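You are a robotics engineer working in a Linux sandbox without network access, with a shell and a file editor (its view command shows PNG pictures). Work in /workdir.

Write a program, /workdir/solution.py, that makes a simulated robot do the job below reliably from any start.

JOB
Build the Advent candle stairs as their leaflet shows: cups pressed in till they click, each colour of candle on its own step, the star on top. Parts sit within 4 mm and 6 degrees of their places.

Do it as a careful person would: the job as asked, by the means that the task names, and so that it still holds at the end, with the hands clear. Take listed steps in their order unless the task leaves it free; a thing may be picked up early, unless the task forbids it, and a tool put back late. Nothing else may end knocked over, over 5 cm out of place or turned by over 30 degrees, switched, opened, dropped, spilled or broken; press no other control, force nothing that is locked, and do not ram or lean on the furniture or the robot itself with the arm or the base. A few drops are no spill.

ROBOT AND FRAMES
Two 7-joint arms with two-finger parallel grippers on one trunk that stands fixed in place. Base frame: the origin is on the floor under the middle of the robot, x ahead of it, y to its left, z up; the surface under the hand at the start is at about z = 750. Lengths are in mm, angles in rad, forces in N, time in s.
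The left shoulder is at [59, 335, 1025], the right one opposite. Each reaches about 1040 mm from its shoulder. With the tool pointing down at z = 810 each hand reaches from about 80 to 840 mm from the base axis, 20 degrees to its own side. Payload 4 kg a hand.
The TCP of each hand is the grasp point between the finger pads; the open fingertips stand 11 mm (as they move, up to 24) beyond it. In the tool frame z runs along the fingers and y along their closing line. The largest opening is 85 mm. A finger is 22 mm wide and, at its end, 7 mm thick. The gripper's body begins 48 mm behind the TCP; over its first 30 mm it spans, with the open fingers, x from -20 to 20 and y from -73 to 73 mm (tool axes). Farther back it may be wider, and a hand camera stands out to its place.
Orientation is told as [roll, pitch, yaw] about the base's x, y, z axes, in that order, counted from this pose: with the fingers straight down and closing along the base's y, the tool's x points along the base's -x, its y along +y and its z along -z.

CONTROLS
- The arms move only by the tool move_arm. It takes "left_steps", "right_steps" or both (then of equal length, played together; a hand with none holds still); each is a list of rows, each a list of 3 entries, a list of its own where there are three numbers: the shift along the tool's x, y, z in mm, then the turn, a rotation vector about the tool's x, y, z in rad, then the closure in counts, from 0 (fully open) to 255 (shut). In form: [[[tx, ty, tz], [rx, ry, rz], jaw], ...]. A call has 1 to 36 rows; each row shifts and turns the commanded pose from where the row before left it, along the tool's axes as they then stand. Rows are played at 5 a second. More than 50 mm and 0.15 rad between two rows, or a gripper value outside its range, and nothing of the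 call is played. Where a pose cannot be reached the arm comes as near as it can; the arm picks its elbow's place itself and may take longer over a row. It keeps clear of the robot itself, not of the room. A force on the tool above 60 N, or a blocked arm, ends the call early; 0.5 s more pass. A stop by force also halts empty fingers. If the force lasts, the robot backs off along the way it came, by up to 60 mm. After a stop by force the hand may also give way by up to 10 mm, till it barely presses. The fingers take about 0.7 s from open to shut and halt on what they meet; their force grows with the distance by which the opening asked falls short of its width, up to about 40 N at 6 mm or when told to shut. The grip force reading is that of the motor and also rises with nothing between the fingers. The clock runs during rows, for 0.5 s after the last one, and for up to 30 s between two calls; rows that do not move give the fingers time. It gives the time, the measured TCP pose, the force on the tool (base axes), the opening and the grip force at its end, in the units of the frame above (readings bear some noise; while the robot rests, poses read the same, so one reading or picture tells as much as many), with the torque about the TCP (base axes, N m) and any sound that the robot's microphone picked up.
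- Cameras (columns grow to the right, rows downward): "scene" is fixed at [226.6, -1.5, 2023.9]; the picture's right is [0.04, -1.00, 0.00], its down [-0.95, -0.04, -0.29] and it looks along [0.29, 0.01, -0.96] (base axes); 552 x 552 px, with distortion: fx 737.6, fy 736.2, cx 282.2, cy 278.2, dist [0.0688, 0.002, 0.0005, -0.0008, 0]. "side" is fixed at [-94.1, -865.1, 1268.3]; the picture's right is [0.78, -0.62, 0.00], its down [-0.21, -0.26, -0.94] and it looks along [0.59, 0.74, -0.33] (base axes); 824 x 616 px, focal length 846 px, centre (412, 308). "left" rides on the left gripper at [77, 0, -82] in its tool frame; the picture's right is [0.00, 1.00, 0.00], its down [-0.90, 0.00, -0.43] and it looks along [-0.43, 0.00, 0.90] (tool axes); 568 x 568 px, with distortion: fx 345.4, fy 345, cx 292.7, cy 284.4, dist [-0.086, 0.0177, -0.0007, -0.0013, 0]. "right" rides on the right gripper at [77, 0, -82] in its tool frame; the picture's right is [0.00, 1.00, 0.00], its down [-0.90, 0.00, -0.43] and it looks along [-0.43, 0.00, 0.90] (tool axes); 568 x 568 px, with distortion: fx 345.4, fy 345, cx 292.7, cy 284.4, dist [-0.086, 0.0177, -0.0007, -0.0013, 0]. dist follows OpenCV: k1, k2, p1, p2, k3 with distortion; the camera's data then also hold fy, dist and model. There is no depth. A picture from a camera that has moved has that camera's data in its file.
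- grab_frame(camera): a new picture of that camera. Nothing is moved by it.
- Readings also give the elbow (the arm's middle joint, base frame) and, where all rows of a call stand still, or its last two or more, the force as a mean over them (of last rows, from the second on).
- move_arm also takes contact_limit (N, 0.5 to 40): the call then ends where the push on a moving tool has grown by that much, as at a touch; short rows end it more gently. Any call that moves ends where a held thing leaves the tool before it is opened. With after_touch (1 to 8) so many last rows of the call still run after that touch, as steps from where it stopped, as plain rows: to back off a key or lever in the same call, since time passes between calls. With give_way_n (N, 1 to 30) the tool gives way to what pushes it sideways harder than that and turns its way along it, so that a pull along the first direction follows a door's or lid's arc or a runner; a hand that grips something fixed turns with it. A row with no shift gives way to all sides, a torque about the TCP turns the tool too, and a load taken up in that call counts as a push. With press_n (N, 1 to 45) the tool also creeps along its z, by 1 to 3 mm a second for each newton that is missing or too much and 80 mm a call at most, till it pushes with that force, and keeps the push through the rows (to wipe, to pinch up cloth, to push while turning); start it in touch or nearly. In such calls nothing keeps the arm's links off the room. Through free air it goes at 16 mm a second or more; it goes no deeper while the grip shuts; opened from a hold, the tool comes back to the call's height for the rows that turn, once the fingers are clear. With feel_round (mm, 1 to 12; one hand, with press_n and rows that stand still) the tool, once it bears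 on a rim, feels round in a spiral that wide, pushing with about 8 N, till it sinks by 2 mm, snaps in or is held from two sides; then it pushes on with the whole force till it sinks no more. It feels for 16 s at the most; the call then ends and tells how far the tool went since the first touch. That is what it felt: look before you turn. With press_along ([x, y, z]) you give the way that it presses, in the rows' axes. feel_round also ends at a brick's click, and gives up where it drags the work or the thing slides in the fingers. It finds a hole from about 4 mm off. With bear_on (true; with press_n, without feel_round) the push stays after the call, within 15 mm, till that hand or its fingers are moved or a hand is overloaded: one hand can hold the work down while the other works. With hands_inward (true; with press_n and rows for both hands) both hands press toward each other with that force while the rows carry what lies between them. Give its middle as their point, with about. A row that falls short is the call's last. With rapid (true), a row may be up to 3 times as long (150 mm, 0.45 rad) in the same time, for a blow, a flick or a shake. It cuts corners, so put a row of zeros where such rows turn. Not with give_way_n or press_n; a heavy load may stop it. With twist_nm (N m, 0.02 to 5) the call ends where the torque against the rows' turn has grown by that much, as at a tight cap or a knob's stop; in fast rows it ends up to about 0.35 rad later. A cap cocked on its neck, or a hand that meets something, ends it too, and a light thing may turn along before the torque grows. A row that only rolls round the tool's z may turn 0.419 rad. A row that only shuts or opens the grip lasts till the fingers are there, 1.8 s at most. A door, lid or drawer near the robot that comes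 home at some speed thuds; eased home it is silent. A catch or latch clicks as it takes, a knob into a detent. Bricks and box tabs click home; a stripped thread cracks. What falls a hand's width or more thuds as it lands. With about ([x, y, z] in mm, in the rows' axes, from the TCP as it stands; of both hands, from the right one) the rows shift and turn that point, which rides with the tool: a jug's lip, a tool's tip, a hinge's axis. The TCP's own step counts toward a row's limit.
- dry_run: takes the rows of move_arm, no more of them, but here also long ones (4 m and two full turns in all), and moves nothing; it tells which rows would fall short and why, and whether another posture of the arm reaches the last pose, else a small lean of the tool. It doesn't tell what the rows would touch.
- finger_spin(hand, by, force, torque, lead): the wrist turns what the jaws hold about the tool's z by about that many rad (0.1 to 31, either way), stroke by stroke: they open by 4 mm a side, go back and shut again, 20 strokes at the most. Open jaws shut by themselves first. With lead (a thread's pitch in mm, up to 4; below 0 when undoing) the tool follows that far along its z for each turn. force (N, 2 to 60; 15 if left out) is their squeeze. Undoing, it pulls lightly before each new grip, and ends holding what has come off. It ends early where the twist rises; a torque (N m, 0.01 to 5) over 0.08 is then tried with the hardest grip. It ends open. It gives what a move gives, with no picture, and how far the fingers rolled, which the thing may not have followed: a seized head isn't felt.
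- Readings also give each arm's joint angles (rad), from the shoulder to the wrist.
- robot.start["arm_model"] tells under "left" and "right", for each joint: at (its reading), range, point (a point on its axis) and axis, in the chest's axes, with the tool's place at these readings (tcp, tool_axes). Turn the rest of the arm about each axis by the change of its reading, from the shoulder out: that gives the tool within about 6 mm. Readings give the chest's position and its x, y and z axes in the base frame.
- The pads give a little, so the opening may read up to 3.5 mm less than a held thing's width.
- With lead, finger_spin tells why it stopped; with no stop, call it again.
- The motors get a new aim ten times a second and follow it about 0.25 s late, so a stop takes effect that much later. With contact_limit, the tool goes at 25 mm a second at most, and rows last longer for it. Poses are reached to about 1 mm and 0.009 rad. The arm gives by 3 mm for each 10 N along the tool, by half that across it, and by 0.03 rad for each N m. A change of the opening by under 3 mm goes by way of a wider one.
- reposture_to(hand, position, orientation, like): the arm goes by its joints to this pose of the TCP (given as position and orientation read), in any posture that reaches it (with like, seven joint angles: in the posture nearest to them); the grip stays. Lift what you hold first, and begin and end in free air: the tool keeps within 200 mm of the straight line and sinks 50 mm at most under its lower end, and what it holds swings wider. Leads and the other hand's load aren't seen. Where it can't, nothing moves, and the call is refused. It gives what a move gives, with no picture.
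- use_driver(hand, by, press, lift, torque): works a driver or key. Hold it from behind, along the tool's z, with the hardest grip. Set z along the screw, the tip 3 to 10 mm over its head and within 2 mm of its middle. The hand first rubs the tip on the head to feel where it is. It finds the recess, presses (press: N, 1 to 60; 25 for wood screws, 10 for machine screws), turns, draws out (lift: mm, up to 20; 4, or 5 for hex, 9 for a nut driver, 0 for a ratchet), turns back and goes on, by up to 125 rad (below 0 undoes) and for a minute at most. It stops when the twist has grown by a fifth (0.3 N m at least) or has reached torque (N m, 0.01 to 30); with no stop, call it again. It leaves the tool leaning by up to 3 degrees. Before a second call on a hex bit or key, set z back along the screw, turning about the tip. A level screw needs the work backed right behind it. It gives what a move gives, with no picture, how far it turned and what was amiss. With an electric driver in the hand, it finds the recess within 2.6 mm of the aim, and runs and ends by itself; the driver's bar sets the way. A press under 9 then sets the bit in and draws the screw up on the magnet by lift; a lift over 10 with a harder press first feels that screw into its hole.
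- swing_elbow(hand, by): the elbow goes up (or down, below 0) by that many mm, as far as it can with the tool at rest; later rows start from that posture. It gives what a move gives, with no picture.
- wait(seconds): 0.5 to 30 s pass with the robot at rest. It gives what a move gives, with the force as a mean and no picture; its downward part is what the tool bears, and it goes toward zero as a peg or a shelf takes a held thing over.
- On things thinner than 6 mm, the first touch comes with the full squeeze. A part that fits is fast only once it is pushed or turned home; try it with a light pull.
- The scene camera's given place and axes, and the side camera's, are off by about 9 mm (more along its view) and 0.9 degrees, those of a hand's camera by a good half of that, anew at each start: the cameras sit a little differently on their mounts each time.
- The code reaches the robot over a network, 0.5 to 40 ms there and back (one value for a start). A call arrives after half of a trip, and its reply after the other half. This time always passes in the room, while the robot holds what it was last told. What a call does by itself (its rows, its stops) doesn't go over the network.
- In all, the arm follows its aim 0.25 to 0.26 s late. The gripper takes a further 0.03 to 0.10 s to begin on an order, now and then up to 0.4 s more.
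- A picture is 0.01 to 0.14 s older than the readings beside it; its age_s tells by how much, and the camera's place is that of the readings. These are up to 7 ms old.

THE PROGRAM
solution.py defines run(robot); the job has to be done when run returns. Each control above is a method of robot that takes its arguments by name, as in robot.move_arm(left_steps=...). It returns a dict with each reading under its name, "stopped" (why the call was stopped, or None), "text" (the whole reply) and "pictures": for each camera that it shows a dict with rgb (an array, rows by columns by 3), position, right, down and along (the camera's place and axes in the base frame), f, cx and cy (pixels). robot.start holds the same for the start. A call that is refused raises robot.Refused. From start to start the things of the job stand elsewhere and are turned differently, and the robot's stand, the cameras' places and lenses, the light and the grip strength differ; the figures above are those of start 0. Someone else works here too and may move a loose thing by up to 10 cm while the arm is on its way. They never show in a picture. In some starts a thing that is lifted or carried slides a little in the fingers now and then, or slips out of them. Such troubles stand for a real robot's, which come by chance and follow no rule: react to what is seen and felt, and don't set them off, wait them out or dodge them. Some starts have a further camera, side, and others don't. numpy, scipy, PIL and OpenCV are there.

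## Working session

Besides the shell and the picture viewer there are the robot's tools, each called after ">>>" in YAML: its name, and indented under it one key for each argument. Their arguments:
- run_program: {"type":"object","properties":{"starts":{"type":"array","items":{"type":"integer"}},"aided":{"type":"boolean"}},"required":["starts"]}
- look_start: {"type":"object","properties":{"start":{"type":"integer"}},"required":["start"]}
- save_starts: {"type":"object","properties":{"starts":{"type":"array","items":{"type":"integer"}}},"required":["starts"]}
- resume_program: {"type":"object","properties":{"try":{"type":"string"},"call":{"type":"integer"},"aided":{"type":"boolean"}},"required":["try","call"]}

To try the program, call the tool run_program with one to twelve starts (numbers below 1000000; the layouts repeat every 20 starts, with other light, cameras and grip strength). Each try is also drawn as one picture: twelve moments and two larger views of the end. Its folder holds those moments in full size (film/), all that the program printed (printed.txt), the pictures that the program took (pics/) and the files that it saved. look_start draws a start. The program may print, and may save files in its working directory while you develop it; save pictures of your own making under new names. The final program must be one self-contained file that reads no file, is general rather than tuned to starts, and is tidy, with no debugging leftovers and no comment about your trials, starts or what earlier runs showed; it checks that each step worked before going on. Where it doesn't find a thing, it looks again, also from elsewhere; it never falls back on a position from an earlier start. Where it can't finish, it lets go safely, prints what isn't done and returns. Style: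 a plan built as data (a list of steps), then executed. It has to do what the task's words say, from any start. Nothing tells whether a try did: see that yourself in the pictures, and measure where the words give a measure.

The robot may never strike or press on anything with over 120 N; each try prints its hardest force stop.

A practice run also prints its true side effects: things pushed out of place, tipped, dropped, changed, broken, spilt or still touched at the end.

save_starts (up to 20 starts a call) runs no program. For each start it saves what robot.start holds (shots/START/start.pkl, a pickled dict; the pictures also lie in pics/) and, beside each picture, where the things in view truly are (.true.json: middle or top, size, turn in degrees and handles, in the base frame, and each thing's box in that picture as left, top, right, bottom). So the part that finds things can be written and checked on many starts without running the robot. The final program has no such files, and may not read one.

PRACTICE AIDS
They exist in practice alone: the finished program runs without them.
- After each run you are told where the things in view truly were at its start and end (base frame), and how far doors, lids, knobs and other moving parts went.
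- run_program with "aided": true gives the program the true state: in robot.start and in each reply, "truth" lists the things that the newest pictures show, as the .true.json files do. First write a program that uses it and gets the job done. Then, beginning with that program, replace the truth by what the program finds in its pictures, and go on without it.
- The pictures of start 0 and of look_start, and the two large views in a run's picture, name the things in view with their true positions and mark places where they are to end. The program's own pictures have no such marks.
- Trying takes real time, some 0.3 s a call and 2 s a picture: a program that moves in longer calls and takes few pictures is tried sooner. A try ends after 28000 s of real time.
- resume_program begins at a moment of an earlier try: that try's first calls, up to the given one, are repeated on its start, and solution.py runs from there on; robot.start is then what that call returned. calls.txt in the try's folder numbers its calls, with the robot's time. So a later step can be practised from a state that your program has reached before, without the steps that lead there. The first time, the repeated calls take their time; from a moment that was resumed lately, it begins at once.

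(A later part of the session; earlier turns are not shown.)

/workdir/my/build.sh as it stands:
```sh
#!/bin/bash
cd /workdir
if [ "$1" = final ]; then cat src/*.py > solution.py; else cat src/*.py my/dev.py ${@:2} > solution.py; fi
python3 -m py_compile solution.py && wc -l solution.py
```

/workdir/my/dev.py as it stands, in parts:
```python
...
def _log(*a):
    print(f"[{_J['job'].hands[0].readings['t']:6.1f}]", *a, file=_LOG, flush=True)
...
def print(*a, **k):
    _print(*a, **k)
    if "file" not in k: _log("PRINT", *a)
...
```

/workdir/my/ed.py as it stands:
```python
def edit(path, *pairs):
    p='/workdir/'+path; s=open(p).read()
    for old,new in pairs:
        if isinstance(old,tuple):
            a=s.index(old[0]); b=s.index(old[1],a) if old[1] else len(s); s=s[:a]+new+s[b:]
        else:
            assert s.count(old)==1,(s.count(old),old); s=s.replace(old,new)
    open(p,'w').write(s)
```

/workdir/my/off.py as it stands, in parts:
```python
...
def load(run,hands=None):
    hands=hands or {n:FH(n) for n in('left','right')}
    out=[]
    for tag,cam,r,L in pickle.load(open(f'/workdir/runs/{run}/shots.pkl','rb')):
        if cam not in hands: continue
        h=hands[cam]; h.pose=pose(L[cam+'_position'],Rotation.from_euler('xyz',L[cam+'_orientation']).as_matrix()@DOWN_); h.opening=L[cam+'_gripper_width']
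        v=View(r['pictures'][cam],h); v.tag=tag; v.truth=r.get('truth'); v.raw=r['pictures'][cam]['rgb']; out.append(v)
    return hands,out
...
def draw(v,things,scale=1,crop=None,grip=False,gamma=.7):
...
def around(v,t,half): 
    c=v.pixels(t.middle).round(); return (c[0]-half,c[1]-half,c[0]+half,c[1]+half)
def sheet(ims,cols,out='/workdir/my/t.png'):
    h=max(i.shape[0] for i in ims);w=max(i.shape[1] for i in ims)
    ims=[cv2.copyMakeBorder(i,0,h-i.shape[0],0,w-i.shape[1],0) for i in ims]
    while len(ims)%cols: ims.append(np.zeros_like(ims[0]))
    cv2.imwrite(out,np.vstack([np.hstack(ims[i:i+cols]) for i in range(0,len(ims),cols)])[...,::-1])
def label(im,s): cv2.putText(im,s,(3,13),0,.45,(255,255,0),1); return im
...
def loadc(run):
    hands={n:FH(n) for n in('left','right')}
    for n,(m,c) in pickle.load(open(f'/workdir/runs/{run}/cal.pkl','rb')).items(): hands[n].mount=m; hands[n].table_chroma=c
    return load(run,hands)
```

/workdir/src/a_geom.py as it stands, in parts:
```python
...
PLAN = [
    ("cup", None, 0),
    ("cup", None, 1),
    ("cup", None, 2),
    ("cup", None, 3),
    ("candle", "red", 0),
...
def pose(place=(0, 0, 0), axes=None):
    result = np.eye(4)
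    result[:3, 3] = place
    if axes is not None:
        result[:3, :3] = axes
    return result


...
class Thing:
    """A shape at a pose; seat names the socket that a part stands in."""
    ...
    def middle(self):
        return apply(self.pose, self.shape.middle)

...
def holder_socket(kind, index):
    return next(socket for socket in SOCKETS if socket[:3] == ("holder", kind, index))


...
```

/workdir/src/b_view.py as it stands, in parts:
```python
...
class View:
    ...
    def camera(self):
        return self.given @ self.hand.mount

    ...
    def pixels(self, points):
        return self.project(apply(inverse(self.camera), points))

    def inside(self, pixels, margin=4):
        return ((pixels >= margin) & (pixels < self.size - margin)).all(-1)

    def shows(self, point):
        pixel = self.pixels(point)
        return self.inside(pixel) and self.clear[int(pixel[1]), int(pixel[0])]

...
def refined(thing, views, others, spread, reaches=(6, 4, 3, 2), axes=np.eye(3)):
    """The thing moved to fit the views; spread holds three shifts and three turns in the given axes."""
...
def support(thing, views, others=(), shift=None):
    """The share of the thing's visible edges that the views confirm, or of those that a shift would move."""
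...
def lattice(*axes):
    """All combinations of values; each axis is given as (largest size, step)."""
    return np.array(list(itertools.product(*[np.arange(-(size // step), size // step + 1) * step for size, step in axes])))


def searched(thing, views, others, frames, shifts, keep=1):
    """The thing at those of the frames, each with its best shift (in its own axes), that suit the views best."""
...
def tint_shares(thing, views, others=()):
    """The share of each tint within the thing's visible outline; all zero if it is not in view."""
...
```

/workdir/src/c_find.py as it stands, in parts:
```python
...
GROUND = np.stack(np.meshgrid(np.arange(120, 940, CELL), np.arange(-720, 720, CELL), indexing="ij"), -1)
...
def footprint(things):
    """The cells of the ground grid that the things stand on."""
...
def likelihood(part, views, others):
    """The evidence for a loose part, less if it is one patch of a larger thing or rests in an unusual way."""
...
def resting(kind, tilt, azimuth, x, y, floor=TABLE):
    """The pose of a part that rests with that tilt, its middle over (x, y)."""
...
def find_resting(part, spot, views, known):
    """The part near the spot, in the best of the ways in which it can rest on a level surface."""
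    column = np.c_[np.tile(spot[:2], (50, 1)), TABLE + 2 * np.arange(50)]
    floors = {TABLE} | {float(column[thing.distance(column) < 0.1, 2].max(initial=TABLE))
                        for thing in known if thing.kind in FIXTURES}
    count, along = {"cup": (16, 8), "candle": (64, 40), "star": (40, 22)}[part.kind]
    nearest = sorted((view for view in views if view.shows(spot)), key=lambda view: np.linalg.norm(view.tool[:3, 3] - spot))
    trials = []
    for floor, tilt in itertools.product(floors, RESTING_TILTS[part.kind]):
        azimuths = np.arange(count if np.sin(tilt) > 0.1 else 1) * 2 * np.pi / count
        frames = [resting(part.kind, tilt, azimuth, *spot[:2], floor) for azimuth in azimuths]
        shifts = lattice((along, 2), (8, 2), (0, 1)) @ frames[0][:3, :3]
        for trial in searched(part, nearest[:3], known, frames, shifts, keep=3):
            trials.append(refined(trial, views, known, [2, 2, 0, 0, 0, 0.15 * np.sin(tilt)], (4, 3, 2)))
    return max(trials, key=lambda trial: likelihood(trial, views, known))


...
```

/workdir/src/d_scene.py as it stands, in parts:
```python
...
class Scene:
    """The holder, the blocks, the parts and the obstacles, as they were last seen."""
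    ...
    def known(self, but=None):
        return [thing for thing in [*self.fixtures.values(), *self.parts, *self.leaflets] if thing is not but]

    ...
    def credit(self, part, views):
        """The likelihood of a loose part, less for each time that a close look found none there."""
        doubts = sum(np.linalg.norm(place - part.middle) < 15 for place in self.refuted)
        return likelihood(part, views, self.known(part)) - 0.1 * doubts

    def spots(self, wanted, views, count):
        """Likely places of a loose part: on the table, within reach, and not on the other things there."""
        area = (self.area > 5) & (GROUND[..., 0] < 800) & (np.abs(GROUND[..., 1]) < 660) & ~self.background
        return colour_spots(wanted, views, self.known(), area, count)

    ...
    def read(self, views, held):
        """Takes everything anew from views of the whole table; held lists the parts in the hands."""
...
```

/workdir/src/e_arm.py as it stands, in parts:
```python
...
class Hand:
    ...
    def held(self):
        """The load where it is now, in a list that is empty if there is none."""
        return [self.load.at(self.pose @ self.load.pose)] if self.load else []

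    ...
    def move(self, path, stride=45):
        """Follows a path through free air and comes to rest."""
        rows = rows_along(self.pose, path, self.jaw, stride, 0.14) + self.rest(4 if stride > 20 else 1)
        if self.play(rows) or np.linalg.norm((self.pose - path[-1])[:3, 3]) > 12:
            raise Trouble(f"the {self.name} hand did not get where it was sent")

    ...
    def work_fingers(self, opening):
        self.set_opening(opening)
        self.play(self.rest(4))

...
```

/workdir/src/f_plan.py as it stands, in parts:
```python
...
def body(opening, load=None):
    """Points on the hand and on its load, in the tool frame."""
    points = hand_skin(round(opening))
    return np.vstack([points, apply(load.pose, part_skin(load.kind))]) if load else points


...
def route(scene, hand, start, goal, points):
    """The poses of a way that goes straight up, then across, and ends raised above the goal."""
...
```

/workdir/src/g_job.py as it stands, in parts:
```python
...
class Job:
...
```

View /workdir/my/t.png

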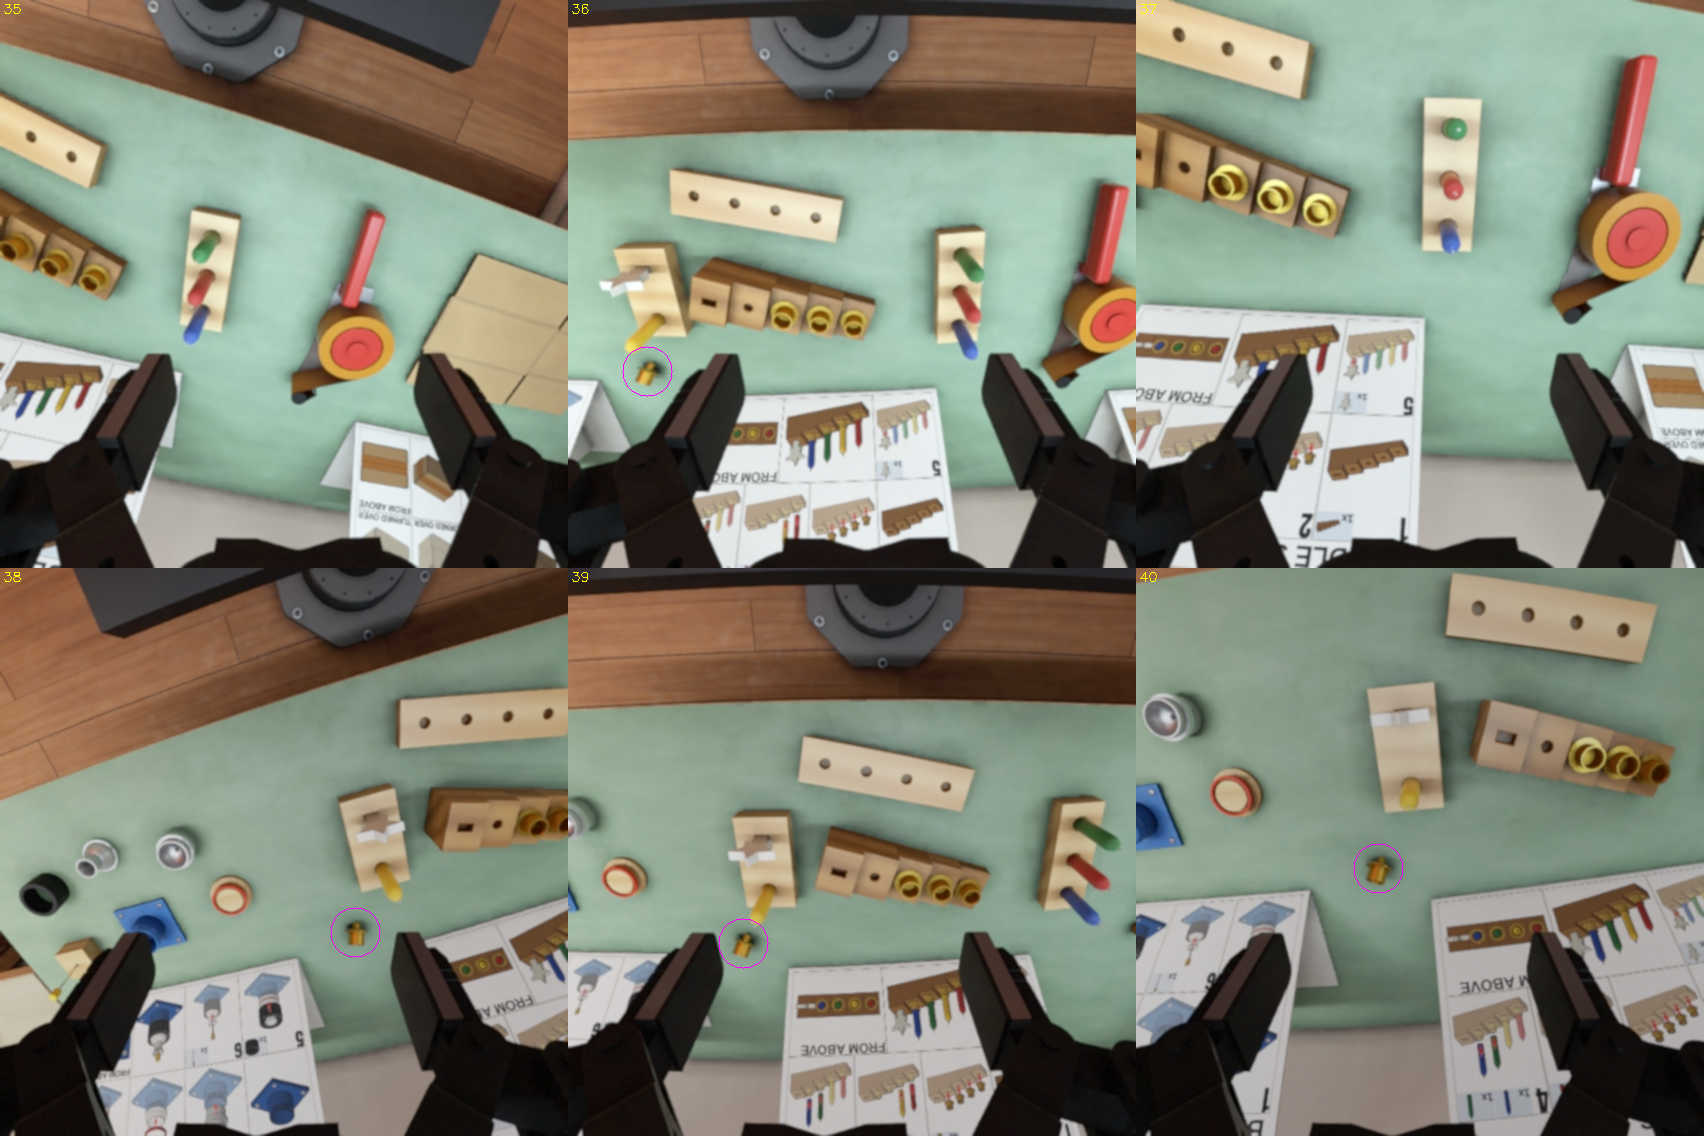

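```bash
cd /workdir; cat > my/t2.py <<'E'
exec(open('/workdir/my/off.py').read())
hands,V=loadc('007_start33')
s=Scene(); s.read(V[:6],[]); print([(p.kind,p.middle.round()) for p in s.parts if not p.seat])
s.clicked={holder_socket('cup',i) for i in range(3)}
vs=V[35:41]
s.read(vs,[]); print([(p.kind,p.middle.round()) for p in s.parts if not p.seat])
w=Thing('cup',pose())
for sp in s.spots(w,vs,6):
    t=find_resting(w,sp,vs,s.known()); print(sp,t.middle,np.degrees(t.tilt),s.credit(t,vs),support(t,vs,s.known()))
i=np.unravel_index(np.linalg.norm(GROUND-[662,-272],axis=2).argmin(),GROUND.shape[:2]); print(s.area[i],s.background[i])
cv2.imwrite('my/t.png',cv2.resize(np.uint8(np.dstack([s.background*255,footprint(s.known())*255,(s.area>5)*120])),None,fx=3,fy=3,interpolation=0))
E
python3 my/t2.py
```

```text
[('cup', array([650., -78., 768.])), ('cup', array([ 491., -327.,  768.])), ('cup', array([341., -50., 766.])), ('cup', array([ 654., -267.,  768.]))]
[]
[ 664. -272.  760.] [ 660.87 -276.12  767.73] 107.1431076894286 0.32387285560878903 0.4070512344026645
[ 436. -472.  788.] [ 444.29 -476.99  768.  ] 0.00011459665254114654 0.17856612867262886 0.3999930451478338
[580. 560. 788.] [583.65 573.33 767.73] 107.1431076894286 0.06584618822865144 0.27720813062564387
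[620. 388. 816.] [627.49 394.77 768.  ] 0.00011459665254114654 0.019176064976704824 0.11456964167831822
[508. 392. 816.] [510.08 403.76 766.14] 46.98253920083442 0.042142162440985315 0.1721264193583508
[ 416. -560.  802.] [ 415.4  -569.9   766.14] 46.98253920083442 0.03892541001590146 0.28595319424841986
267.40027 False
```

```bash
cd /workdir; cat >> my/t2.py <<'E'
spot=np.array([664,-272,760.]); known=s.known(); part=w; views=vs
nearest = sorted((view for view in views if view.shows(spot)), key=lambda view: np.linalg.norm(view.tool[:3, 3] - spot))
print([vs.index(v) for v in nearest])
frames=[resting('cup',.82,a,*spot[:2]) for a in np.arange(16)*np.pi/8]
shifts = lattice((8, 2), (8, 2), (0, 1)) @ frames[0][:3, :3]
best=None
for tr in searched(part, nearest[:3], known, frames, shifts, keep=16):
    r=refined(tr, views, known, [2, 2, 0, 0, 0, 0.15*.73], (4, 3, 2))
    l=likelihood(r,views,known)
    print(tr.middle,round(np.degrees(np.arctan2(tr.pose[1,2],tr.pose[0,2]))),r.middle,round(np.degrees(np.arctan2(r.pose[1,2],r.pose[0,2]))),round(support(r,views,known),2),round(l,2))
    if best is None or l>best[0]: best=(l,r)
r=best[1]
print(tint_shares(r,views,known))
sheet([draw(v,[r],6,around(v,r,30)) for v in nearest]+[draw(v,[],6,around(v,r,30)) for v in nearest],4)
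E
python3 my/t2.py | tail -19
```

```text
267.40027 False
[5, 3, 4, 1]
[ 670.63 -276.91  766.14] 158 [ 671.06 -276.37  766.14] 153 0.33 0.23
[ 668.24 -279.07  766.14] 135 [ 666.88 -280.03  766.14] 126 0.34 0.17
[ 672.   -274.    766.14] 180 [ 672.8  -273.35  766.14] -180 0.32 0.19
[ 671.39 -268.94  766.14] -158 [ 672.54 -267.14  766.14] -152 0.37 0.15
[ 662.15 -271.23  766.14] -23 [ 661.76 -271.89  766.14] -25 0.6 0.58
[ 669.66 -266.34  766.14] -135 [ 671.24 -265.36  766.14] -141 0.37 0.14
[ 667.06 -279.39  766.14] 112 [ 665.37 -281.12  766.14] 109 0.36 0.17
[ 664.   -280.    766.14] 90 [ 663.36 -281.4   766.14] 89 0.38 0.17
[ 663.37 -263.08  766.14] -113 [ 663.79 -263.64  766.14] -112 0.31 0.17
[ 664.   -272.    766.14] 68 [ 664.77 -271.27  766.14] 74 0.32 0.27
[ 662.   -278.    766.14] 0 [ 661.32 -273.38  766.14] -18 0.51 0.49
[ 666.83 -269.17  766.14] -45 [ 663.4  -269.2   766.14] -37 0.42 0.41
[ 658.   -264.    766.14] -90 [ 657.97 -262.48  766.14] -94 0.29 0.15
[ 655.51 -274.83  766.14] 45 [ 657.11 -275.35  766.14] 50 0.29 0.22
[ 672.16 -270.79  766.14] -67 [ 669.36 -268.26  766.14] -56 0.3 0.23
[ 668.91 -278.63  766.14] 23 [ 664.71 -278.17  766.14] 4 0.35 0.29
{'table': np.float64(0.0031570639305445935), 'white': np.float64(0.0), 'wood': np.float64(0.01973164956590371), 'gold': np.float64(0.9534333070244673), 'red': np.float64(0.0), 'green': np.float64(0.0), 'blue': np.float64(0.0)}
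```

View /workdir/my/t.png

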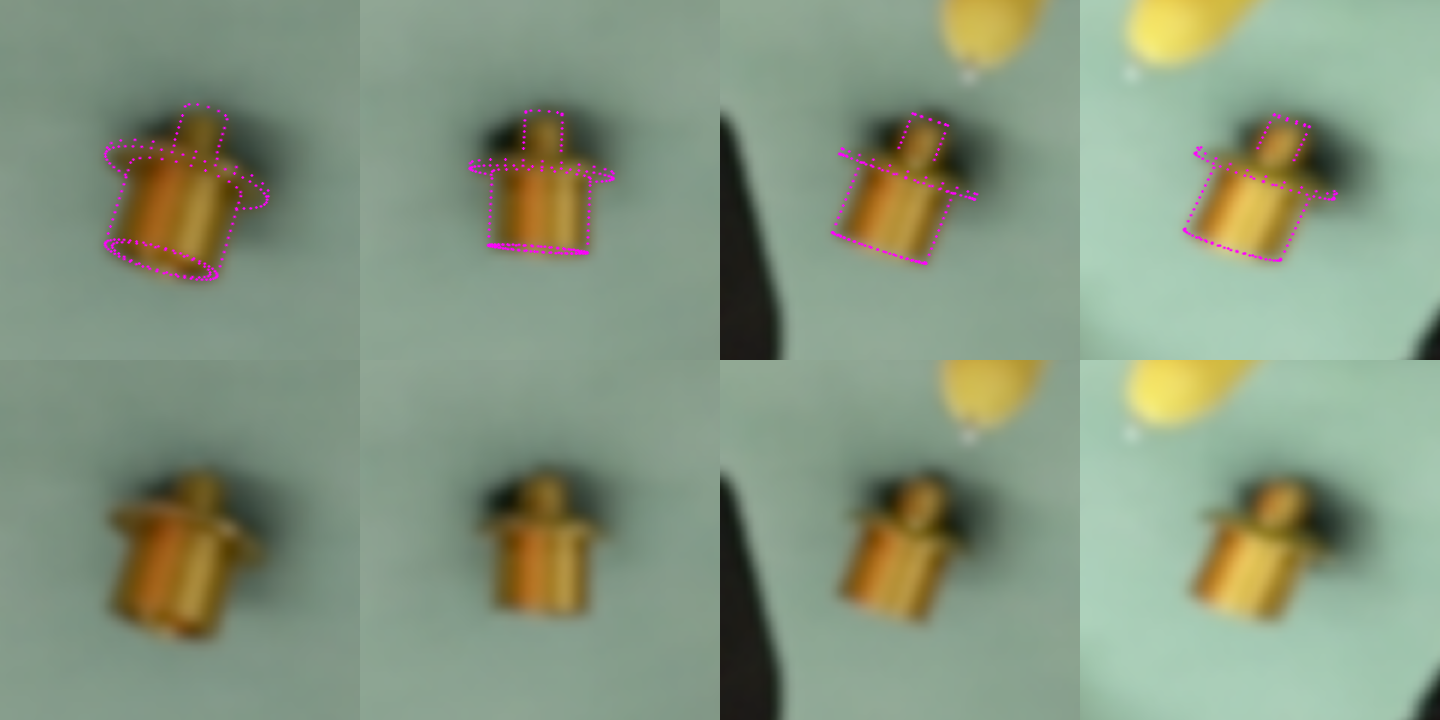

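```bash
cd /workdir; python3 - <<'E'
exec(open('my/ed.py').read())
edit('src/c_find.py',('''        for trial in searched(part, nearest[:3], known, frames, shifts, keep=3):
            trials.append(refined(trial, views, known, [2, 2, 0, 0, 0, 0.15 * np.sin(tilt)], (4, 3, 2)))
''','''        rough = searched(part, nearest, known, frames, shifts, keep=12)
        for trial in sorted(rough, key=lambda trial: -support(trial, nearest, known))[:3]:
            trials.append(refined(trial, views, known, [2, 2, 0, 0, 0, 0.15 * np.sin(tilt)], (4, 3, 2)))
'''),
('''    nearest = sorted((view for view in views if view.shows(spot)), key=lambda view: np.linalg.norm(view.tool[:3, 3] - spot))
''','''    views = [view for view in views if view.inside(view.pixels(spot), -40)]
    nearest = sorted(views, key=lambda view: (not view.shows(spot), np.linalg.norm(view.tool[:3, 3] - spot)))[:3]
'''))
E
time python3 my/t2.py | head -4; tail -n 30 runs/007_start33/calls.txt | head -5; ls runs/007_start33 runs/007_start33/film; cat runs/007_start33/printed.txt
```

```text
[('cup', array([650., -78., 768.])), ('cup', array([ 491., -327.,  768.])), ('cup', array([341., -50., 766.])), ('cup', array([ 654., -267.,  768.]))]
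[('cup', array([ 662., -272.,  766.]))]
[ 444. -472.  788.] [ 447.   -482.87  766.14] 46.98253920083442 0.24696729721387084 0.40322422832424837
[580. 560. 788.] [583.65 573.33 767.73] 107.1431076894286 0.06584618822865144 0.27720813062564387
328 623.3 s move_arm
329 625.5 s move_arm
330 625.5 s grab_frame
331 626.6 s move_arm
332 626.6 s dry_run
runs/007_start33:
cal.pkl
calls.txt
film
film.png
log.txt
pics
printed.txt
shots.pkl
solution.py

runs/007_start33/film:
00_0s.png
01_23s.png
02_52s.png
03_100s.png
04_131s.png
05_166s.png
06_197s.png
07_261s.png
08_340s.png
09_443s.png
10_549s.png
11_656s.png
cup on step 3: the cup has slipped out of the right hand
The candle stairs are built.
real	0m54.695s
user	0m50.233s
sys	0m5.101s
```

```bash
cd /workdir; grep -h -B4 -A1 "left the tool\|slipped" runs/00[4-7]*/log.txt | cut -c1-200 | head -50; for r in runs/004* runs/005* runs/007*; do echo $r $(cat $r/printed.txt | tr '\n' '|' | cut -c1-200); done; python3 - <<'E'
import pickle
for tag,cam,r,L in pickle.load(open('/workdir/runs/007_start33/shots.pkl','rb'))[22:25]: print(tag,L['t'],L['right_position'])
E
grep -n " 17[0-9]\.\| 18[0-9]\." runs/007_start33/calls.txt
```

```text
[ 174.5]    feel 5.0 stop=False left [ 2.09 -1.54  1.55] F[0.4, 0.6, -0.3] w43.9 
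[ 174.5]   again #23 cup d[-0.29 -0.59  0.  ] ev 0.64 err [-0.2   0.51  0.  ] tilt 0.0/0 cpu 0.1
[ 175.6]    settle [-0.31  0.27 -0.34]
[ 177.1]    fingers 0 25.3 25.1
[ 177.1]    move_arm ['stopped in row 9 (right hand): the held thing left the tool; the commanded pose is now the measured one']
[ 179.3] PRINT cup on step 3: the cup has slipped out of the right hand
[ 209.8] READ 6 views to #29 cpu 18.5 leaflets 3 {'holder': ([526.0, -17.0], 0.72), 'star block': ([509.0, -213.0], 0.78), 'candle block': ([506.0, 223.0], 0.73), 'cup block': ([388.0, -48.0], 0.82)}
--
[ 204.6]    feel 5.0 stop=False left [0.72 0.73 0.15] F[-0.5, -0.1, -1.4] w44.0 
[ 204.6]   again #28 cup d[ 0.62 -0.59  0.73] ev 0.50 err [-0.85 -0.72  0.14] tilt 47.0/47 cpu 0.1
[ 208.5]    settle [ 0.17  0.42 -0.23]
[ 210.2]    fingers 0 25.4 38.8
[ 210.2]    move_arm ['heard: thud', 'stopped in row 11 (left hand): the held thing left the tool; the commanded pose is now the measured one']
[ 213.3] PRINT cup on step 4: the cup has slipped out of the left hand
[ 243.8] READ 6 views to #34 cpu 10.2 leaflets 2 {'holder': ([548.0, 5.0], 0.71), 'star block': ([560.0, -237.0], 0.73), 'candle block': ([363.0, 226.0], 0.78), 'cup block': ([364.0, 48.0], 0.69)}
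runs/004_start1 ('candle cup', 3) right grip (25.1, 41.8) ([1.0, 0.0, 22.0], 0) -> ([2.0, 0.0, 22.0], 0) | end ([0.0, -1.0, 22.0], 0, [627.0, -16.0, 780.0]) [-0.2, -1.7, 1.0]|('candle cup', 0) left grip (25.1, 42.
runs/004_start2 ('candle cup', 2) right grip (25.1, 32.3) ([1.0, 0.0, 23.0], 1) -> ([1.0, -1.0, 22.0], 1) | end ([0.0, 0.0, 22.0], 0, [532.0, -88.0, 780.0]) [-0.9, 1.0, -0.7]|('candle cup', 1) right grip (26.1, 32
runs/004_start3 ('candle cup', 0) left grip (25.5, 24.6) ([-2.0, -0.0, 23.0], 0) -> ([-1.0, 0.0, 22.0], 0) | end ([-1.0, -0.0, 22.0], 0, [473.0, 183.0, 780.0]) [-1.5, -2.5, 1.3]|('candle cup', 3) left grip (26.1,
runs/004_start4 ('candle cup', 0) left grip (25.5, 27.4) ([-2.0, -0.0, 22.0], 0) -> ([-2.0, 0.0, 22.0], 0) | end ([-2.0, -0.0, 22.0], 0, [569.0, 82.0, 780.0]) [0.7, -1.2, 0.9]|('candle cup', 2) left grip (25.9, 27
runs/004_start5 ('candle cup', 3) left grip (25.3, 39.8) ([-2.0, 0.0, 23.0], 1) -> ([-1.0, -0.0, 23.0], 0) | end ([-1.0, 0.0, 23.0], 0, [493.0, 205.0, 780.0]) [-0.3, 0.7, 1.2]|l 47.5 aim [361. -21. 960.] got [391.
runs/004_start6 ('candle cup', 1) left grip (26.0, 32.4) ([-1.0, 0.0, 23.0], 1) -> ([-1.0, 1.0, 23.0], 1) | end ([-2.0, -0.0, 22.0], 0, [482.0, 82.0, 780.0]) [-1.2, -2.4, 0.6]|('candle cup', 2) left grip (25.5, 32
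runs/005_start20 cup on step 2: the left hand did not get where it was sent|cup on step 4: the right hand did not get where it was sent|yellow candle on step 2: there is no way to take hold of a candle|yellow candle o
runs/007_start31 cup on step 3: the cup is not where it was seen|The candle stairs are built.|
runs/007_start32 red candle on step 1: the candle does not go into the holder|The candle stairs are built.|
runs/007_start33 cup on step 3: the cup has slipped out of the right hand|The candle stairs are built.|
runs/007_start38 cup on step 4: the cup has slipped out of the left hand|The candle stairs are built.|
see_again 169.1 [656.0, -269.8, 907.0]
see_again 174.5 [652.0, -267.1, 793.5]
views_from 192.0 [359.7, -400.4, 1099.7]
90:90 174.5 s move_arm
91:91 174.5 s grab_frame
92:92 175.6 s move_arm
93:93 177.1 s move_arm
94:94 179.3 s move_arm
95:95 180.1 s move_arm
96:96 180.1 s dry_run
97:97 184.5 s move_arm
98:98 186.8 s reposture_to
99:99 187.6 s move_arm
100:100 187.6 s dry_run
101:101 189.8 s reposture_to
102:102 189.8 s dry_run
```

```bash
cd /workdir; cat > my/drop.py <<'E'

# ======== development: let go of some parts on their way, to practise recovery
_DROP = {"done": set()}
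_travel = Job.travel
def _dropping(j, hand, goal, opening=None):
    load = hand.load
    if load and (load.kind, load.colour) not in _DROP["done"] and (load.colour or load.kind) in DROPS:
        _DROP["done"].add((load.kind, load.colour))
        rng = np.random.default_rng(int(abs(hand.pose[0, 3] * 1000)))
        path = route(j.scene, hand, hand.pose, goal, body(hand.opening, load))
        n = 1 if rng.random() < 0.5 else int(rng.integers(1, len(path) + 1))
        hand.move(path[:n], 22)
        _log(f"DROP {load.colour or load.kind} at {hand.held[0].middle} step {n}/{len(path)}")
        hand.load = None; hand.work_fingers(hand.grip.width + 6); hand.load = load; hand.work_fingers(0)
    return _travel(j, hand, goal, opening)
Job.travel = _dropping
E
echo 'DROPS = {"red", "green", "star"}' > my/which.py; my/build.sh dev my/drop.py my/which.py
cat > my/lg.sh <<'E'
#!/bin/bash
for r in "$@"; do echo "== $r"; grep -h "DROP\|PRINT\|PLAN\|PLACING\|MEASURE\|Traceback\|Error\|END\|thud\|left the tool\|^.........     " /workdir/runs/$r/log.txt | sed -E "s/(cup|red|green|blue|yellow|star) \('[a-z ]+', [0-9]\) t[0-3] 0\.[5-9][0-9];? ?//g; s/ cpu [0-9.]+//; s/\('holder', '[a-z]+', ([0-9])\)/H\1/; s/  +/ /g" | cut -c1-190; done
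E
chmod +x my/lg.sh
```

```text
1790 solution.py
```

>>> run_program:
  starts: [27,29]
  aided: true

```text
start 27: the program ran to its end; ended at 2377 s after 1040 calls; force stops 0; side effects: none; picture: runs/008_start27/film.png
truly, at the start (base frame, mm): stepped holder middle [501.0, -58.0, 786.0], turned -79.0 degrees; advent candle middle [395.0, 159.0, 808.0], turned 112.0 degrees; advent candle middle [494.0, -275.0, 808.0], turned 95.0 degrees; advent candle middle [344.0, 138.0, 808.0], turned 112.0 degrees; advent candle middle [446.0, 180.0, 808.0], turned 112.0 degrees; wooden star middle [414.0, -282.0, 808.0], turned -85.0 degrees; candle cup middle [321.0, 298.0, 768.0], turned -105.0 degrees; candle cup middle [556.0, 228.0, 768.0], turned 174.0 degrees; candle cup middle [279.0, -206.0, 768.0], turned -64.0 degrees; candle cup middle [330.0, -311.0, 768.0], turned -52.0 degrees; candle block middle [395.0, 159.0, 765.0], turned -68.0 degrees; star block middle [454.0, -278.0, 765.0], turned -85.0 degrees; cup block middle [310.0, -30.0, 761.0], turned -90.0 degrees; mould seal middle [440.0, -440.0, 770.0], turned 90.0 degrees; seal rest middle [440.0, -440.0, 761.0], turned 90.0 degrees; red tape gun middle [408.0, 437.0, 779.0], turned 5.0 degrees
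truly, at the end (base frame, mm): stepped holder middle [501.0, -59.0, 786.0], turned -79.0 degrees; advent candle middle [483.0, 35.0, 828.0], turned 104.0 degrees; advent candle middle [492.0, -11.0, 840.0], turned 112.0 degrees; advent candle middle [501.0, -59.0, 852.0], turned 17.0 degrees; advent candle middle [510.0, -106.0, 864.0], turned 104.0 degrees; wooden star middle [524.0, -158.0, 858.0], turned -79.0 degrees; candle cup middle [482.0, 35.0, 780.0], turned -19.0 degrees; candle cup middle [491.0, -12.0, 792.0], turned 168.0 degrees; candle cup middle [501.0, -59.0, 804.0], turned -142.0 degrees; candle cup middle [510.0, -106.0, 816.0], turned -120.0 degrees; red tape gun middle [408.0, 437.0, 779.0], turned 5.0 degrees; mould seal middle [440.0, -440.0, 770.0], turned 90.0 degrees; lower mould half middle [340.0, -480.0, 770.0], turned 90.0 degrees; seal rest middle [440.0, -440.0, 761.0], turned 90.0 degrees; star block middle [454.0, -278.0, 765.0], turned -85.0 degrees; upper mould half middle [320.0, -600.0, 774.0], turned 90.0 degrees
truly, parts that move: brown carton right top flap turns from 90 (shut) to 0 (open) degrees: -0 at the start, -0 to -0 on the way, -0 at the end; brown carton back top flap turns from 90 (shut) to 0 (open) degrees: 0 at the start, 0 to 0 on the way, 0 at the end; brown carton right wall turns from 90 (shut) to 0 (open) degrees: 2 at the start, 2 to 2 on the way, 2 at the end; brown carton right bottom flap turns from 90 (shut) to 0 (open) degrees: -0 at the start, -0 to -0 on the way, -0 at the end; brown carton back wall turns from 90 (shut) to 0 (open) degrees: 178 at the start, 178 to 178 on the way, 178 at the end
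red candle on step 1: the candle has slipped out of the left hand
green candle on step 3: the candle has slipped out of the left hand
green candle on step 3: the right hand did not get where it was sent
green candle on step 3: the right hand did not get where it was sent
green candle on step 3: the right hand did not get where it was sent
green candle on step 3: the right hand did not get where it was sent
green candle on step 3: the right hand did not get where it was sent
star on step 5: the star has slipped out of the right hand
star on step 5: what is needed for the star on step 5 is not in view
star on step 5: what is needed for the star on step 5 is not in view
star on step 5: what is needed for the star on step 5 is not in view
star on step 5: what is needed for the star on step 5 is not in view
star on step 5: what is needed for the star on step 5 is not in view
star on step 5: what is needed for the star on step 5 is not in view
star on step 5: what is needed for the star on step 5 is not in view
Not done: star on step 5

start 29: the program ran to its end; ended at 745 s after 406 calls; force stops 0; side effects: none; picture: runs/008_start29/film.png
truly, at the start (base frame, mm): stepped holder middle [470.0, -30.0, 786.0], turned -90.0 degrees; advent candle middle [473.0, 149.0, 808.0], turned 84.0 degrees; advent candle middle [414.0, -275.0, 808.0], turned 85.0 degrees; advent candle middle [418.0, 155.0, 808.0], turned 84.0 degrees; advent candle middle [528.0, 144.0, 808.0], turned 84.0 degrees; wooden star middle [334.0, -268.0, 808.0], turned -95.0 degrees; candle cup middle [330.0, -182.0, 768.0], turned -98.0 degrees; candle cup middle [541.0, -41.0, 768.0], turned 88.0 degrees; candle cup middle [382.0, 39.0, 768.0], turned -25.0 degrees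; candle cup middle [272.0, 143.0, 768.0], turned -171.0 degrees; candle block middle [473.0, 149.0, 765.0], turned -96.0 degrees; candle stairs leaflet middle [690.0, -50.0, 883.0], turned -87.0 degrees; star block middle [374.0, -271.0, 765.0], turned -95.0 degrees; mould seal middle [440.0, -440.0, 770.0], turned 90.0 degrees; seal rest middle [440.0, -440.0, 761.0], turned 90.0 degrees; lower mould half middle [340.0, -480.0, 770.0], turned 90.0 degrees
truly, at the end (base frame, mm): stepped holder middle [469.0, -30.0, 786.0], turned -90.0 degrees; advent candle middle [468.0, 67.0, 828.0], turned 74.0 degrees; advent candle middle [469.0, 18.0, 840.0], turned 90.0 degrees; advent candle middle [441.0, 101.0, 760.0], turned -91.0 degrees; advent candle middle [527.0, 145.0, 808.0], turned 84.0 degrees; wooden star middle [334.0, -268.0, 808.0], turned -94.0 degrees; candle cup middle [470.0, -78.0, 816.0], turned -94.0 degrees; candle cup middle [469.0, -29.0, 804.0], turned 12.0 degrees; candle cup middle [469.0, 18.0, 792.0], turned -21.0 degrees; candle cup middle [469.0, 66.0, 780.0], turned -164.0 degrees; red tape gun middle [408.0, 437.0, 779.0], turned 5.0 degrees; mould seal middle [440.0, -440.0, 770.0], turned 90.0 degrees; lower mould half middle [340.0, -480.0, 770.0], turned 90.0 degrees; seal rest middle [440.0, -440.0, 761.0], turned 90.0 degrees; star block middle [374.0, -271.0, 765.0], turned -94.0 degrees; upper mould half middle [320.0, -600.0, 774.0], turned 90.0 degrees
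truly, parts that move: brown carton right bottom flap turns from 90 (shut) to 0 (open) degrees: -0 at the start, -0 to -0 on the way, -0 at the end; brown carton right wall turns from 90 (shut) to 0 (open) degrees: 2 at the start, 2 to 2 on the way, 2 at the end; brown carton back wall turns from 90 (shut) to 0 (open) degrees: 178 at the start, 178 to 178 on the way, 178 at the end
red candle on step 1: the candle has slipped out of the left hand
green candle on step 3: the candle has slipped out of the left hand
green candle on step 3: there is no way to take hold of a candle
green candle on step 3: there is no way to take hold of a candle
green candle on step 3: there is no way to take hold of a candle
green candle on step 3: there is no way to take hold of a candle
green candle on step 3: there is no way to take hold of a candle
green candle on step 3: there is no way to take hold of a candle
green candle on step 3: there is no way to take hold of a candle
Not done: green candle on step 3, blue candle on step 4, star on step 5
```

```bash
cd /workdir; my/lg.sh 008_start27 008_start29 | grep -v "PLAN cup" | uniq -f2 | head -70; grep -B7 -m1 "did not get" runs/008_start27/log.txt | cut -c1-260
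```

```text
== 008_start27
[ 66.2] cup [321. 298. 768.] t0 0.69; cup [ 330. -311. 768.] t0 0.67; cup [ 279. -207. 768.] t0 0.64; cup [556. 228. 768.] t0 0.63
[ 124.2] MEASURE
[ 280.1] PLAN red at [395.7 159.04 807.48] tilt 0 -> H0 left cost 6.4 w20/36 h70 lean -7 yaw 0.13->-0.07
[ 293.0] DROP red at [396.64 159.57 931.58] step 1/3
[ 293.0] move_arm ['heard: thud']
[ 296.2] PRINT red candle on step 1: the candle has slipped out of the left hand
[ 325.0] 
[ 325.0] PLAN red at [395.43 159.45 807.61] tilt 1 -> H0 left cost 6.4 w20/36 h70 lean 7 yaw -3.01->3.07
[ 380.3] PLAN yellow at [ 493.98 -275.16 807.9 ] tilt 0 -> H1 right cost 7.0 w20/36 h70 lean 7 yaw -2.01->-1.90
[ 424.4] PLAN green at [344.94 138.06 807.57] tilt 0 -> H2 left cost 6.9 w20/36 h70 lean 0 yaw 1.43->1.50
[ 439.7] DROP green at [449.08 6.37 966.29] step 3/4
[ 439.7] move_arm ['heard: thud']
[ 443.0] PRINT green candle on step 3: the candle has slipped out of the left hand
[ 472.1] green [394. 4. 760.] t90 0.54
[ 472.1] PLAN green at [394.45 4.1 760. ] tilt 90 -> H2 right cost 15.7 w20/36 h70 lean -53 yaw -3.12->1.24
[ 512.5] PRINT green candle on step 3: the right hand did not get where it was sent
[ 543.2] green [394. 4. 760.] t90 0.54
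[ 543.2] PLAN green at [394.37 4.08 760. ] tilt 90 -> H2 right cost 15.7 w20/36 h70 lean -53 yaw -3.12->1.24
[ 583.2] PRINT green candle on step 3: the right hand did not get where it was sent
[ 614.8] green [394. 4. 760.] t90 0.52
[ 614.8] PLAN green at [394.18 4.22 760. ] tilt 90 -> H2 right cost 15.7 w20/36 h70 lean -53 yaw -3.12->1.24
[ 649.2] PRINT green candle on step 3: the right hand did not get where it was sent
[ 680.9] green [394. 4. 760.] t90 0.54
[ 680.9] PLAN green at [394.34 4.09 760. ] tilt 90 -> H2 right cost 15.7 w20/36 h70 lean -53 yaw -3.12->1.24
[ 718.0] PRINT green candle on step 3: the right hand did not get where it was sent
[ 749.3] green [394. 4. 760.] t90 0.55
[ 749.3] PLAN green at [394.4 4.08 760. ] tilt 90 -> H2 right cost 15.7 w20/36 h70 lean -53 yaw -3.12->1.24
[ 792.6] PRINT green candle on step 3: the right hand did not get where it was sent
[ 824.1] green [394. 4. 760.] t90 0.54
[ 824.1] PLAN green at [394.21 4.09 760. ] tilt 90 -> H2 right cost 15.7 w20/36 h70 lean 53 yaw 0.02->-1.64
[ 901.7] PLAN blue at [446.75 180.6 807.63] tilt 1 -> H3 left cost 7.5 w20/36 h70 lean 7 yaw 1.96->2.03
[ 945.0] PLAN star at [ 414.59 -282.13 807.93] tilt 0 -> H4 right cost 6.5 w12/30 h68 lean 0 yaw 1.66->1.76
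[ 966.8] DROP star at [ 517.23 -152.24 983.5 ] step 3/3
[ 966.8] move_arm ['heard: thud']
[ 969.9] PRINT star on step 5: the star has slipped out of the right hand
[1003.1] 
[1138.2] PRINT star on step 5: what is needed for the star on step 5 is not in view
[1196.2] 
[1338.6] PRINT star on step 5: what is needed for the star on step 5 is not in view
[1395.6] 
[1527.5] PRINT star on step 5: what is needed for the star on step 5 is not in view
[1591.7] 
[1740.4] PRINT star on step 5: what is needed for the star on step 5 is not in view
[1804.3] 
[1943.8] PRINT star on step 5: what is needed for the star on step 5 is not in view
[2010.1] 
[2159.2] PRINT star on step 5: what is needed for the star on step 5 is not in view
[2226.7] 
[2376.6] PRINT star on step 5: what is needed for the star on step 5 is not in view
[2376.6] PRINT Not done: star on step 5
[2376.6] END
[ 68.8] cup [381. 39. 768.] t0 0.68; cup [ 330. -182. 768.] t0 0.65; cup [540. -41. 768.] t0 0.64; cup [271. 143. 768.] t0 0.64
[ 263.6] PLAN red at [471.68 149.44 807.7 ] tilt 0 -> H0 left cost 6.5 w20/36 h70 lean 7 yaw 2.78->2.89
[ 280.6] DROP red at [470.18 148.03 934.37] step 1/2
[ 280.6] move_arm ['heard: thud']
[ 284.1] PRINT red candle on step 1: the candle has slipped out of the left hand
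[ 313.3] 
[ 313.3] PLAN red at [471.66 149.24 807.71] tilt 1 -> H0 left cost 6.5 w20/36 h70 lean -7 yaw -0.10->-0.26
[ 361.7] PLAN yellow at [ 413.61 -274.49 807.55] tilt 1 -> H1 right cost 6.7 w20/36 h70 lean 0 yaw 2.01->2.10
[ 412.7] PLAN green at [417.74 155.39 807.43] tilt 1 -> H2 left cost 7.0 w20/36 h70 lean 0 yaw -1.93->-1.82
[ 431.7] DROP green at [415.33 156.26 965.36] step 1/4
[ 431.7] move_arm ['heard: thud']
[ 435.0] PRINT green candle on step 3: the candle has slipped out of the left hand
[ 468.4] green [441. 101. 760.] t90 0.51
[ 468.4] PRINT green candle on step 3: there is no way to take hold of a candle
[ 513.5] green [441. 101. 760.] t90 0.52
[ 513.5] PRINT green candle on step 3: there is no way to take hold of a candle
[ 558.1] green [441. 101. 760.] t90 0.53
[ 558.1] PRINT green candle on step 3: there is no way to take hold of a candle
[ 472.1]      cup ('holder', 0) t0 0.63; cup ('holder', 1) t0 0.68; cup ('holder', 2) t0 0.64; cup ('holder', 3) t0 0.63; red ('holder', 0) t1 0.74; yellow ('holder', 1) t0 0.75; star ('star block', 0) t0 0.69; blue ('candle block', 2) t1 0.78; green [394.   4
[ 472.1] PLAN green at [394.45   4.1  760.  ] tilt 90 -> ('holder', 'candle', 2) right cost 15.7 w20/36 h70 lean -53 yaw -3.12->1.24 cpu 5.0
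[ 502.4]   again #62 candle d[-1.19  0.03  0.  ] ev 0.72 err [-0.73  0.17  0.  ] tilt 90.0/90 cpu 0.1
[ 502.4]    move_arm ["right hand out of reach, approached as far as the arm can: row 11 (row 11: the arm would meet the robot's body; short by 8.0 mm and 0.0 rad)"]
[ 510.8]    feel 5.0 stop=False left [ -0.84   0.68 -85.34] F[0.4, -0.3, 0.1] w36.3 
[ 510.8]   again #63 candle d[ 0.11 -0.02  0.  ] ev 0.67 err [-0.62  0.14  0.  ] tilt 90.0/90 cpu 0.2
[ 510.8]    move_arm ["right hand out of reach, approached as far as the arm can: row 5 (row 5: the arm would meet the robot's body; short by 5.0 mm and 0.0 rad)"]
[ 512.5] PRINT green candle on step 3: the right hand did not get where it was sent
```

```bash
cd /workdir; cat > my/show.py <<'E'
exec(open('/workdir/my/off.py').read())
# usage: run x y z half scale idx...   (negative idx from the end)
ims=[]
for spec in sys.argv[1:]:
    run,xyz,half,idx=spec.split(':'); hands,V=loadc(run); c=np.array([float(a) for a in xyz.split(',')]); half=int(half)
    for i in idx.split(','):
        v=V[int(i)]; p=v.pixels(c).round()
        ims.append(label(draw(v,[],200/half,(p[0]-half,p[1]-half,p[0]+half,p[1]+half)),f'{run} {i}'))
sheet(ims,min(4,len(ims)))
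E
python3 my/show.py 008_start27:524,-158,850:80:-1,-2,-3,-4 008_start29:441,101,760:110:-1,-4,-5,-2
```

```text
Traceback (most recent call last):
  File "/workdir/my/show.py", line 8, in <module>
    ims.append(label(draw(v,[],200/half,(p[0]-half,p[1]-half,p[0]+half,p[1]+half)),f'{run} {i}'))
               ~~~~~^^^^^^^^^^^^^^^^^^^^^^^^^^^^^^^^^^^^^^^^^^^^^^^^^^^^^^^^^^^^^^^^^^^^^^^^^^^^
  File "<string>", line 47, in label
cv2.error: OpenCV(4.12.0) :-1: error: (-5:Bad argument) in function 'putText'
> Overload resolution failed:
>  - Layout of the output array img is incompatible with cv::Mat
>  - Expected Ptr<cv::UMat> for argument 'img'
```

View /workdir/my/t.png

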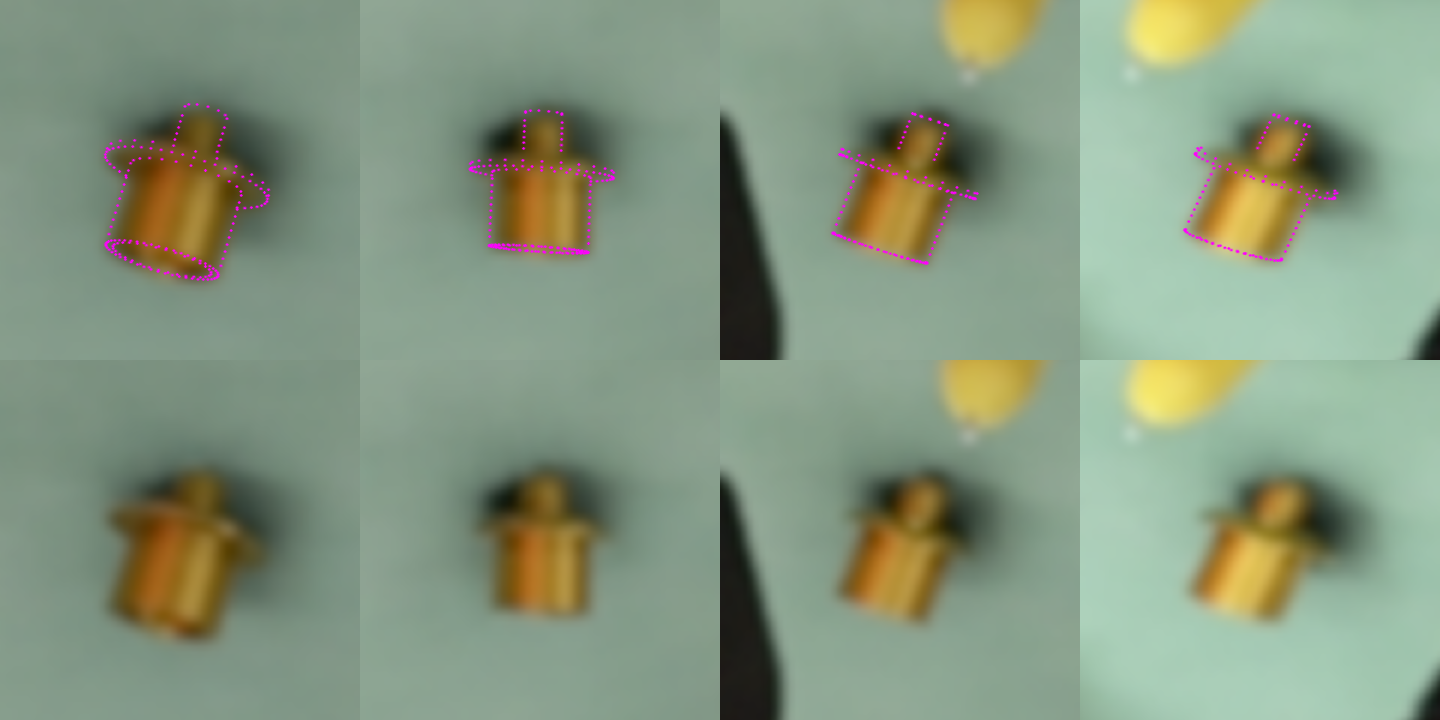

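```bash
cd /workdir; cat > my/show.py <<'E'
exec(open('/workdir/my/off.py').read())
# usage: run:x,y,z:half:first:last:n   the n nearest views among first..last that show the point
ims=[]
for spec in sys.argv[1:]:
    run,xyz,half,a,b,n=spec.split(':'); hands,V=loadc(run); c=np.array([float(q) for q in xyz.split(',')]); half=int(half)
    idx=sorted([i for i in range(int(a),min(len(V),int(b)+1)) if V[i].shows(c)],key=lambda i:np.linalg.norm(V[i].camera[:3,3]-c))[:int(n)]
    for i in idx:
        v=V[i]; p=v.pixels(c).round(); h=int(half*345/np.linalg.norm(v.camera[:3,3]-c))
        ims.append(label(cv2.resize(draw(v,[],1,(p[0]-h,p[1]-h,p[0]+h,p[1]+h)),(380,380),interpolation=cv2.INTER_CUBIC),f'{run} {i}'))
sheet(ims,min(4,len(ims)))
E
grep -n "READ" runs/008_start27/log.txt | cut -c1-50 | sed -n 8,13p;  grep -n "READ" runs/008_start29/log.txt | cut -c1-50 | head -4; python3 my/show.py 008_start27:524,-158,850:70:130:175:4 008_start29:441,101,760:120:55:66:4
```

```text
165:[ 824.1] READ 6 views to #101 cpu 19.2 leaflet
206:[1003.1] READ 6 views to #119 cpu 11.7 leaflet
208:[1047.9] READ 14 views to #127 cpu 19.1 leafle
211:[1196.2] READ 6 views to #141 cpu 13.3 leaflet
213:[1242.4] READ 14 views to #149 cpu 24.2 leafle
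216:[1395.6] READ 6 views to #163 cpu 12.4 leaflet
2:[  68.8] READ 6 views to #11 cpu 30.2 leaflets 2
76:[ 313.3] READ 6 views to #39 cpu 5.2 leaflets 2
116:[ 468.4] READ 6 views to #57 cpu 18.5 leaflets
119:[ 513.5] READ 6 views to #63 cpu 17.6 leaflets
```

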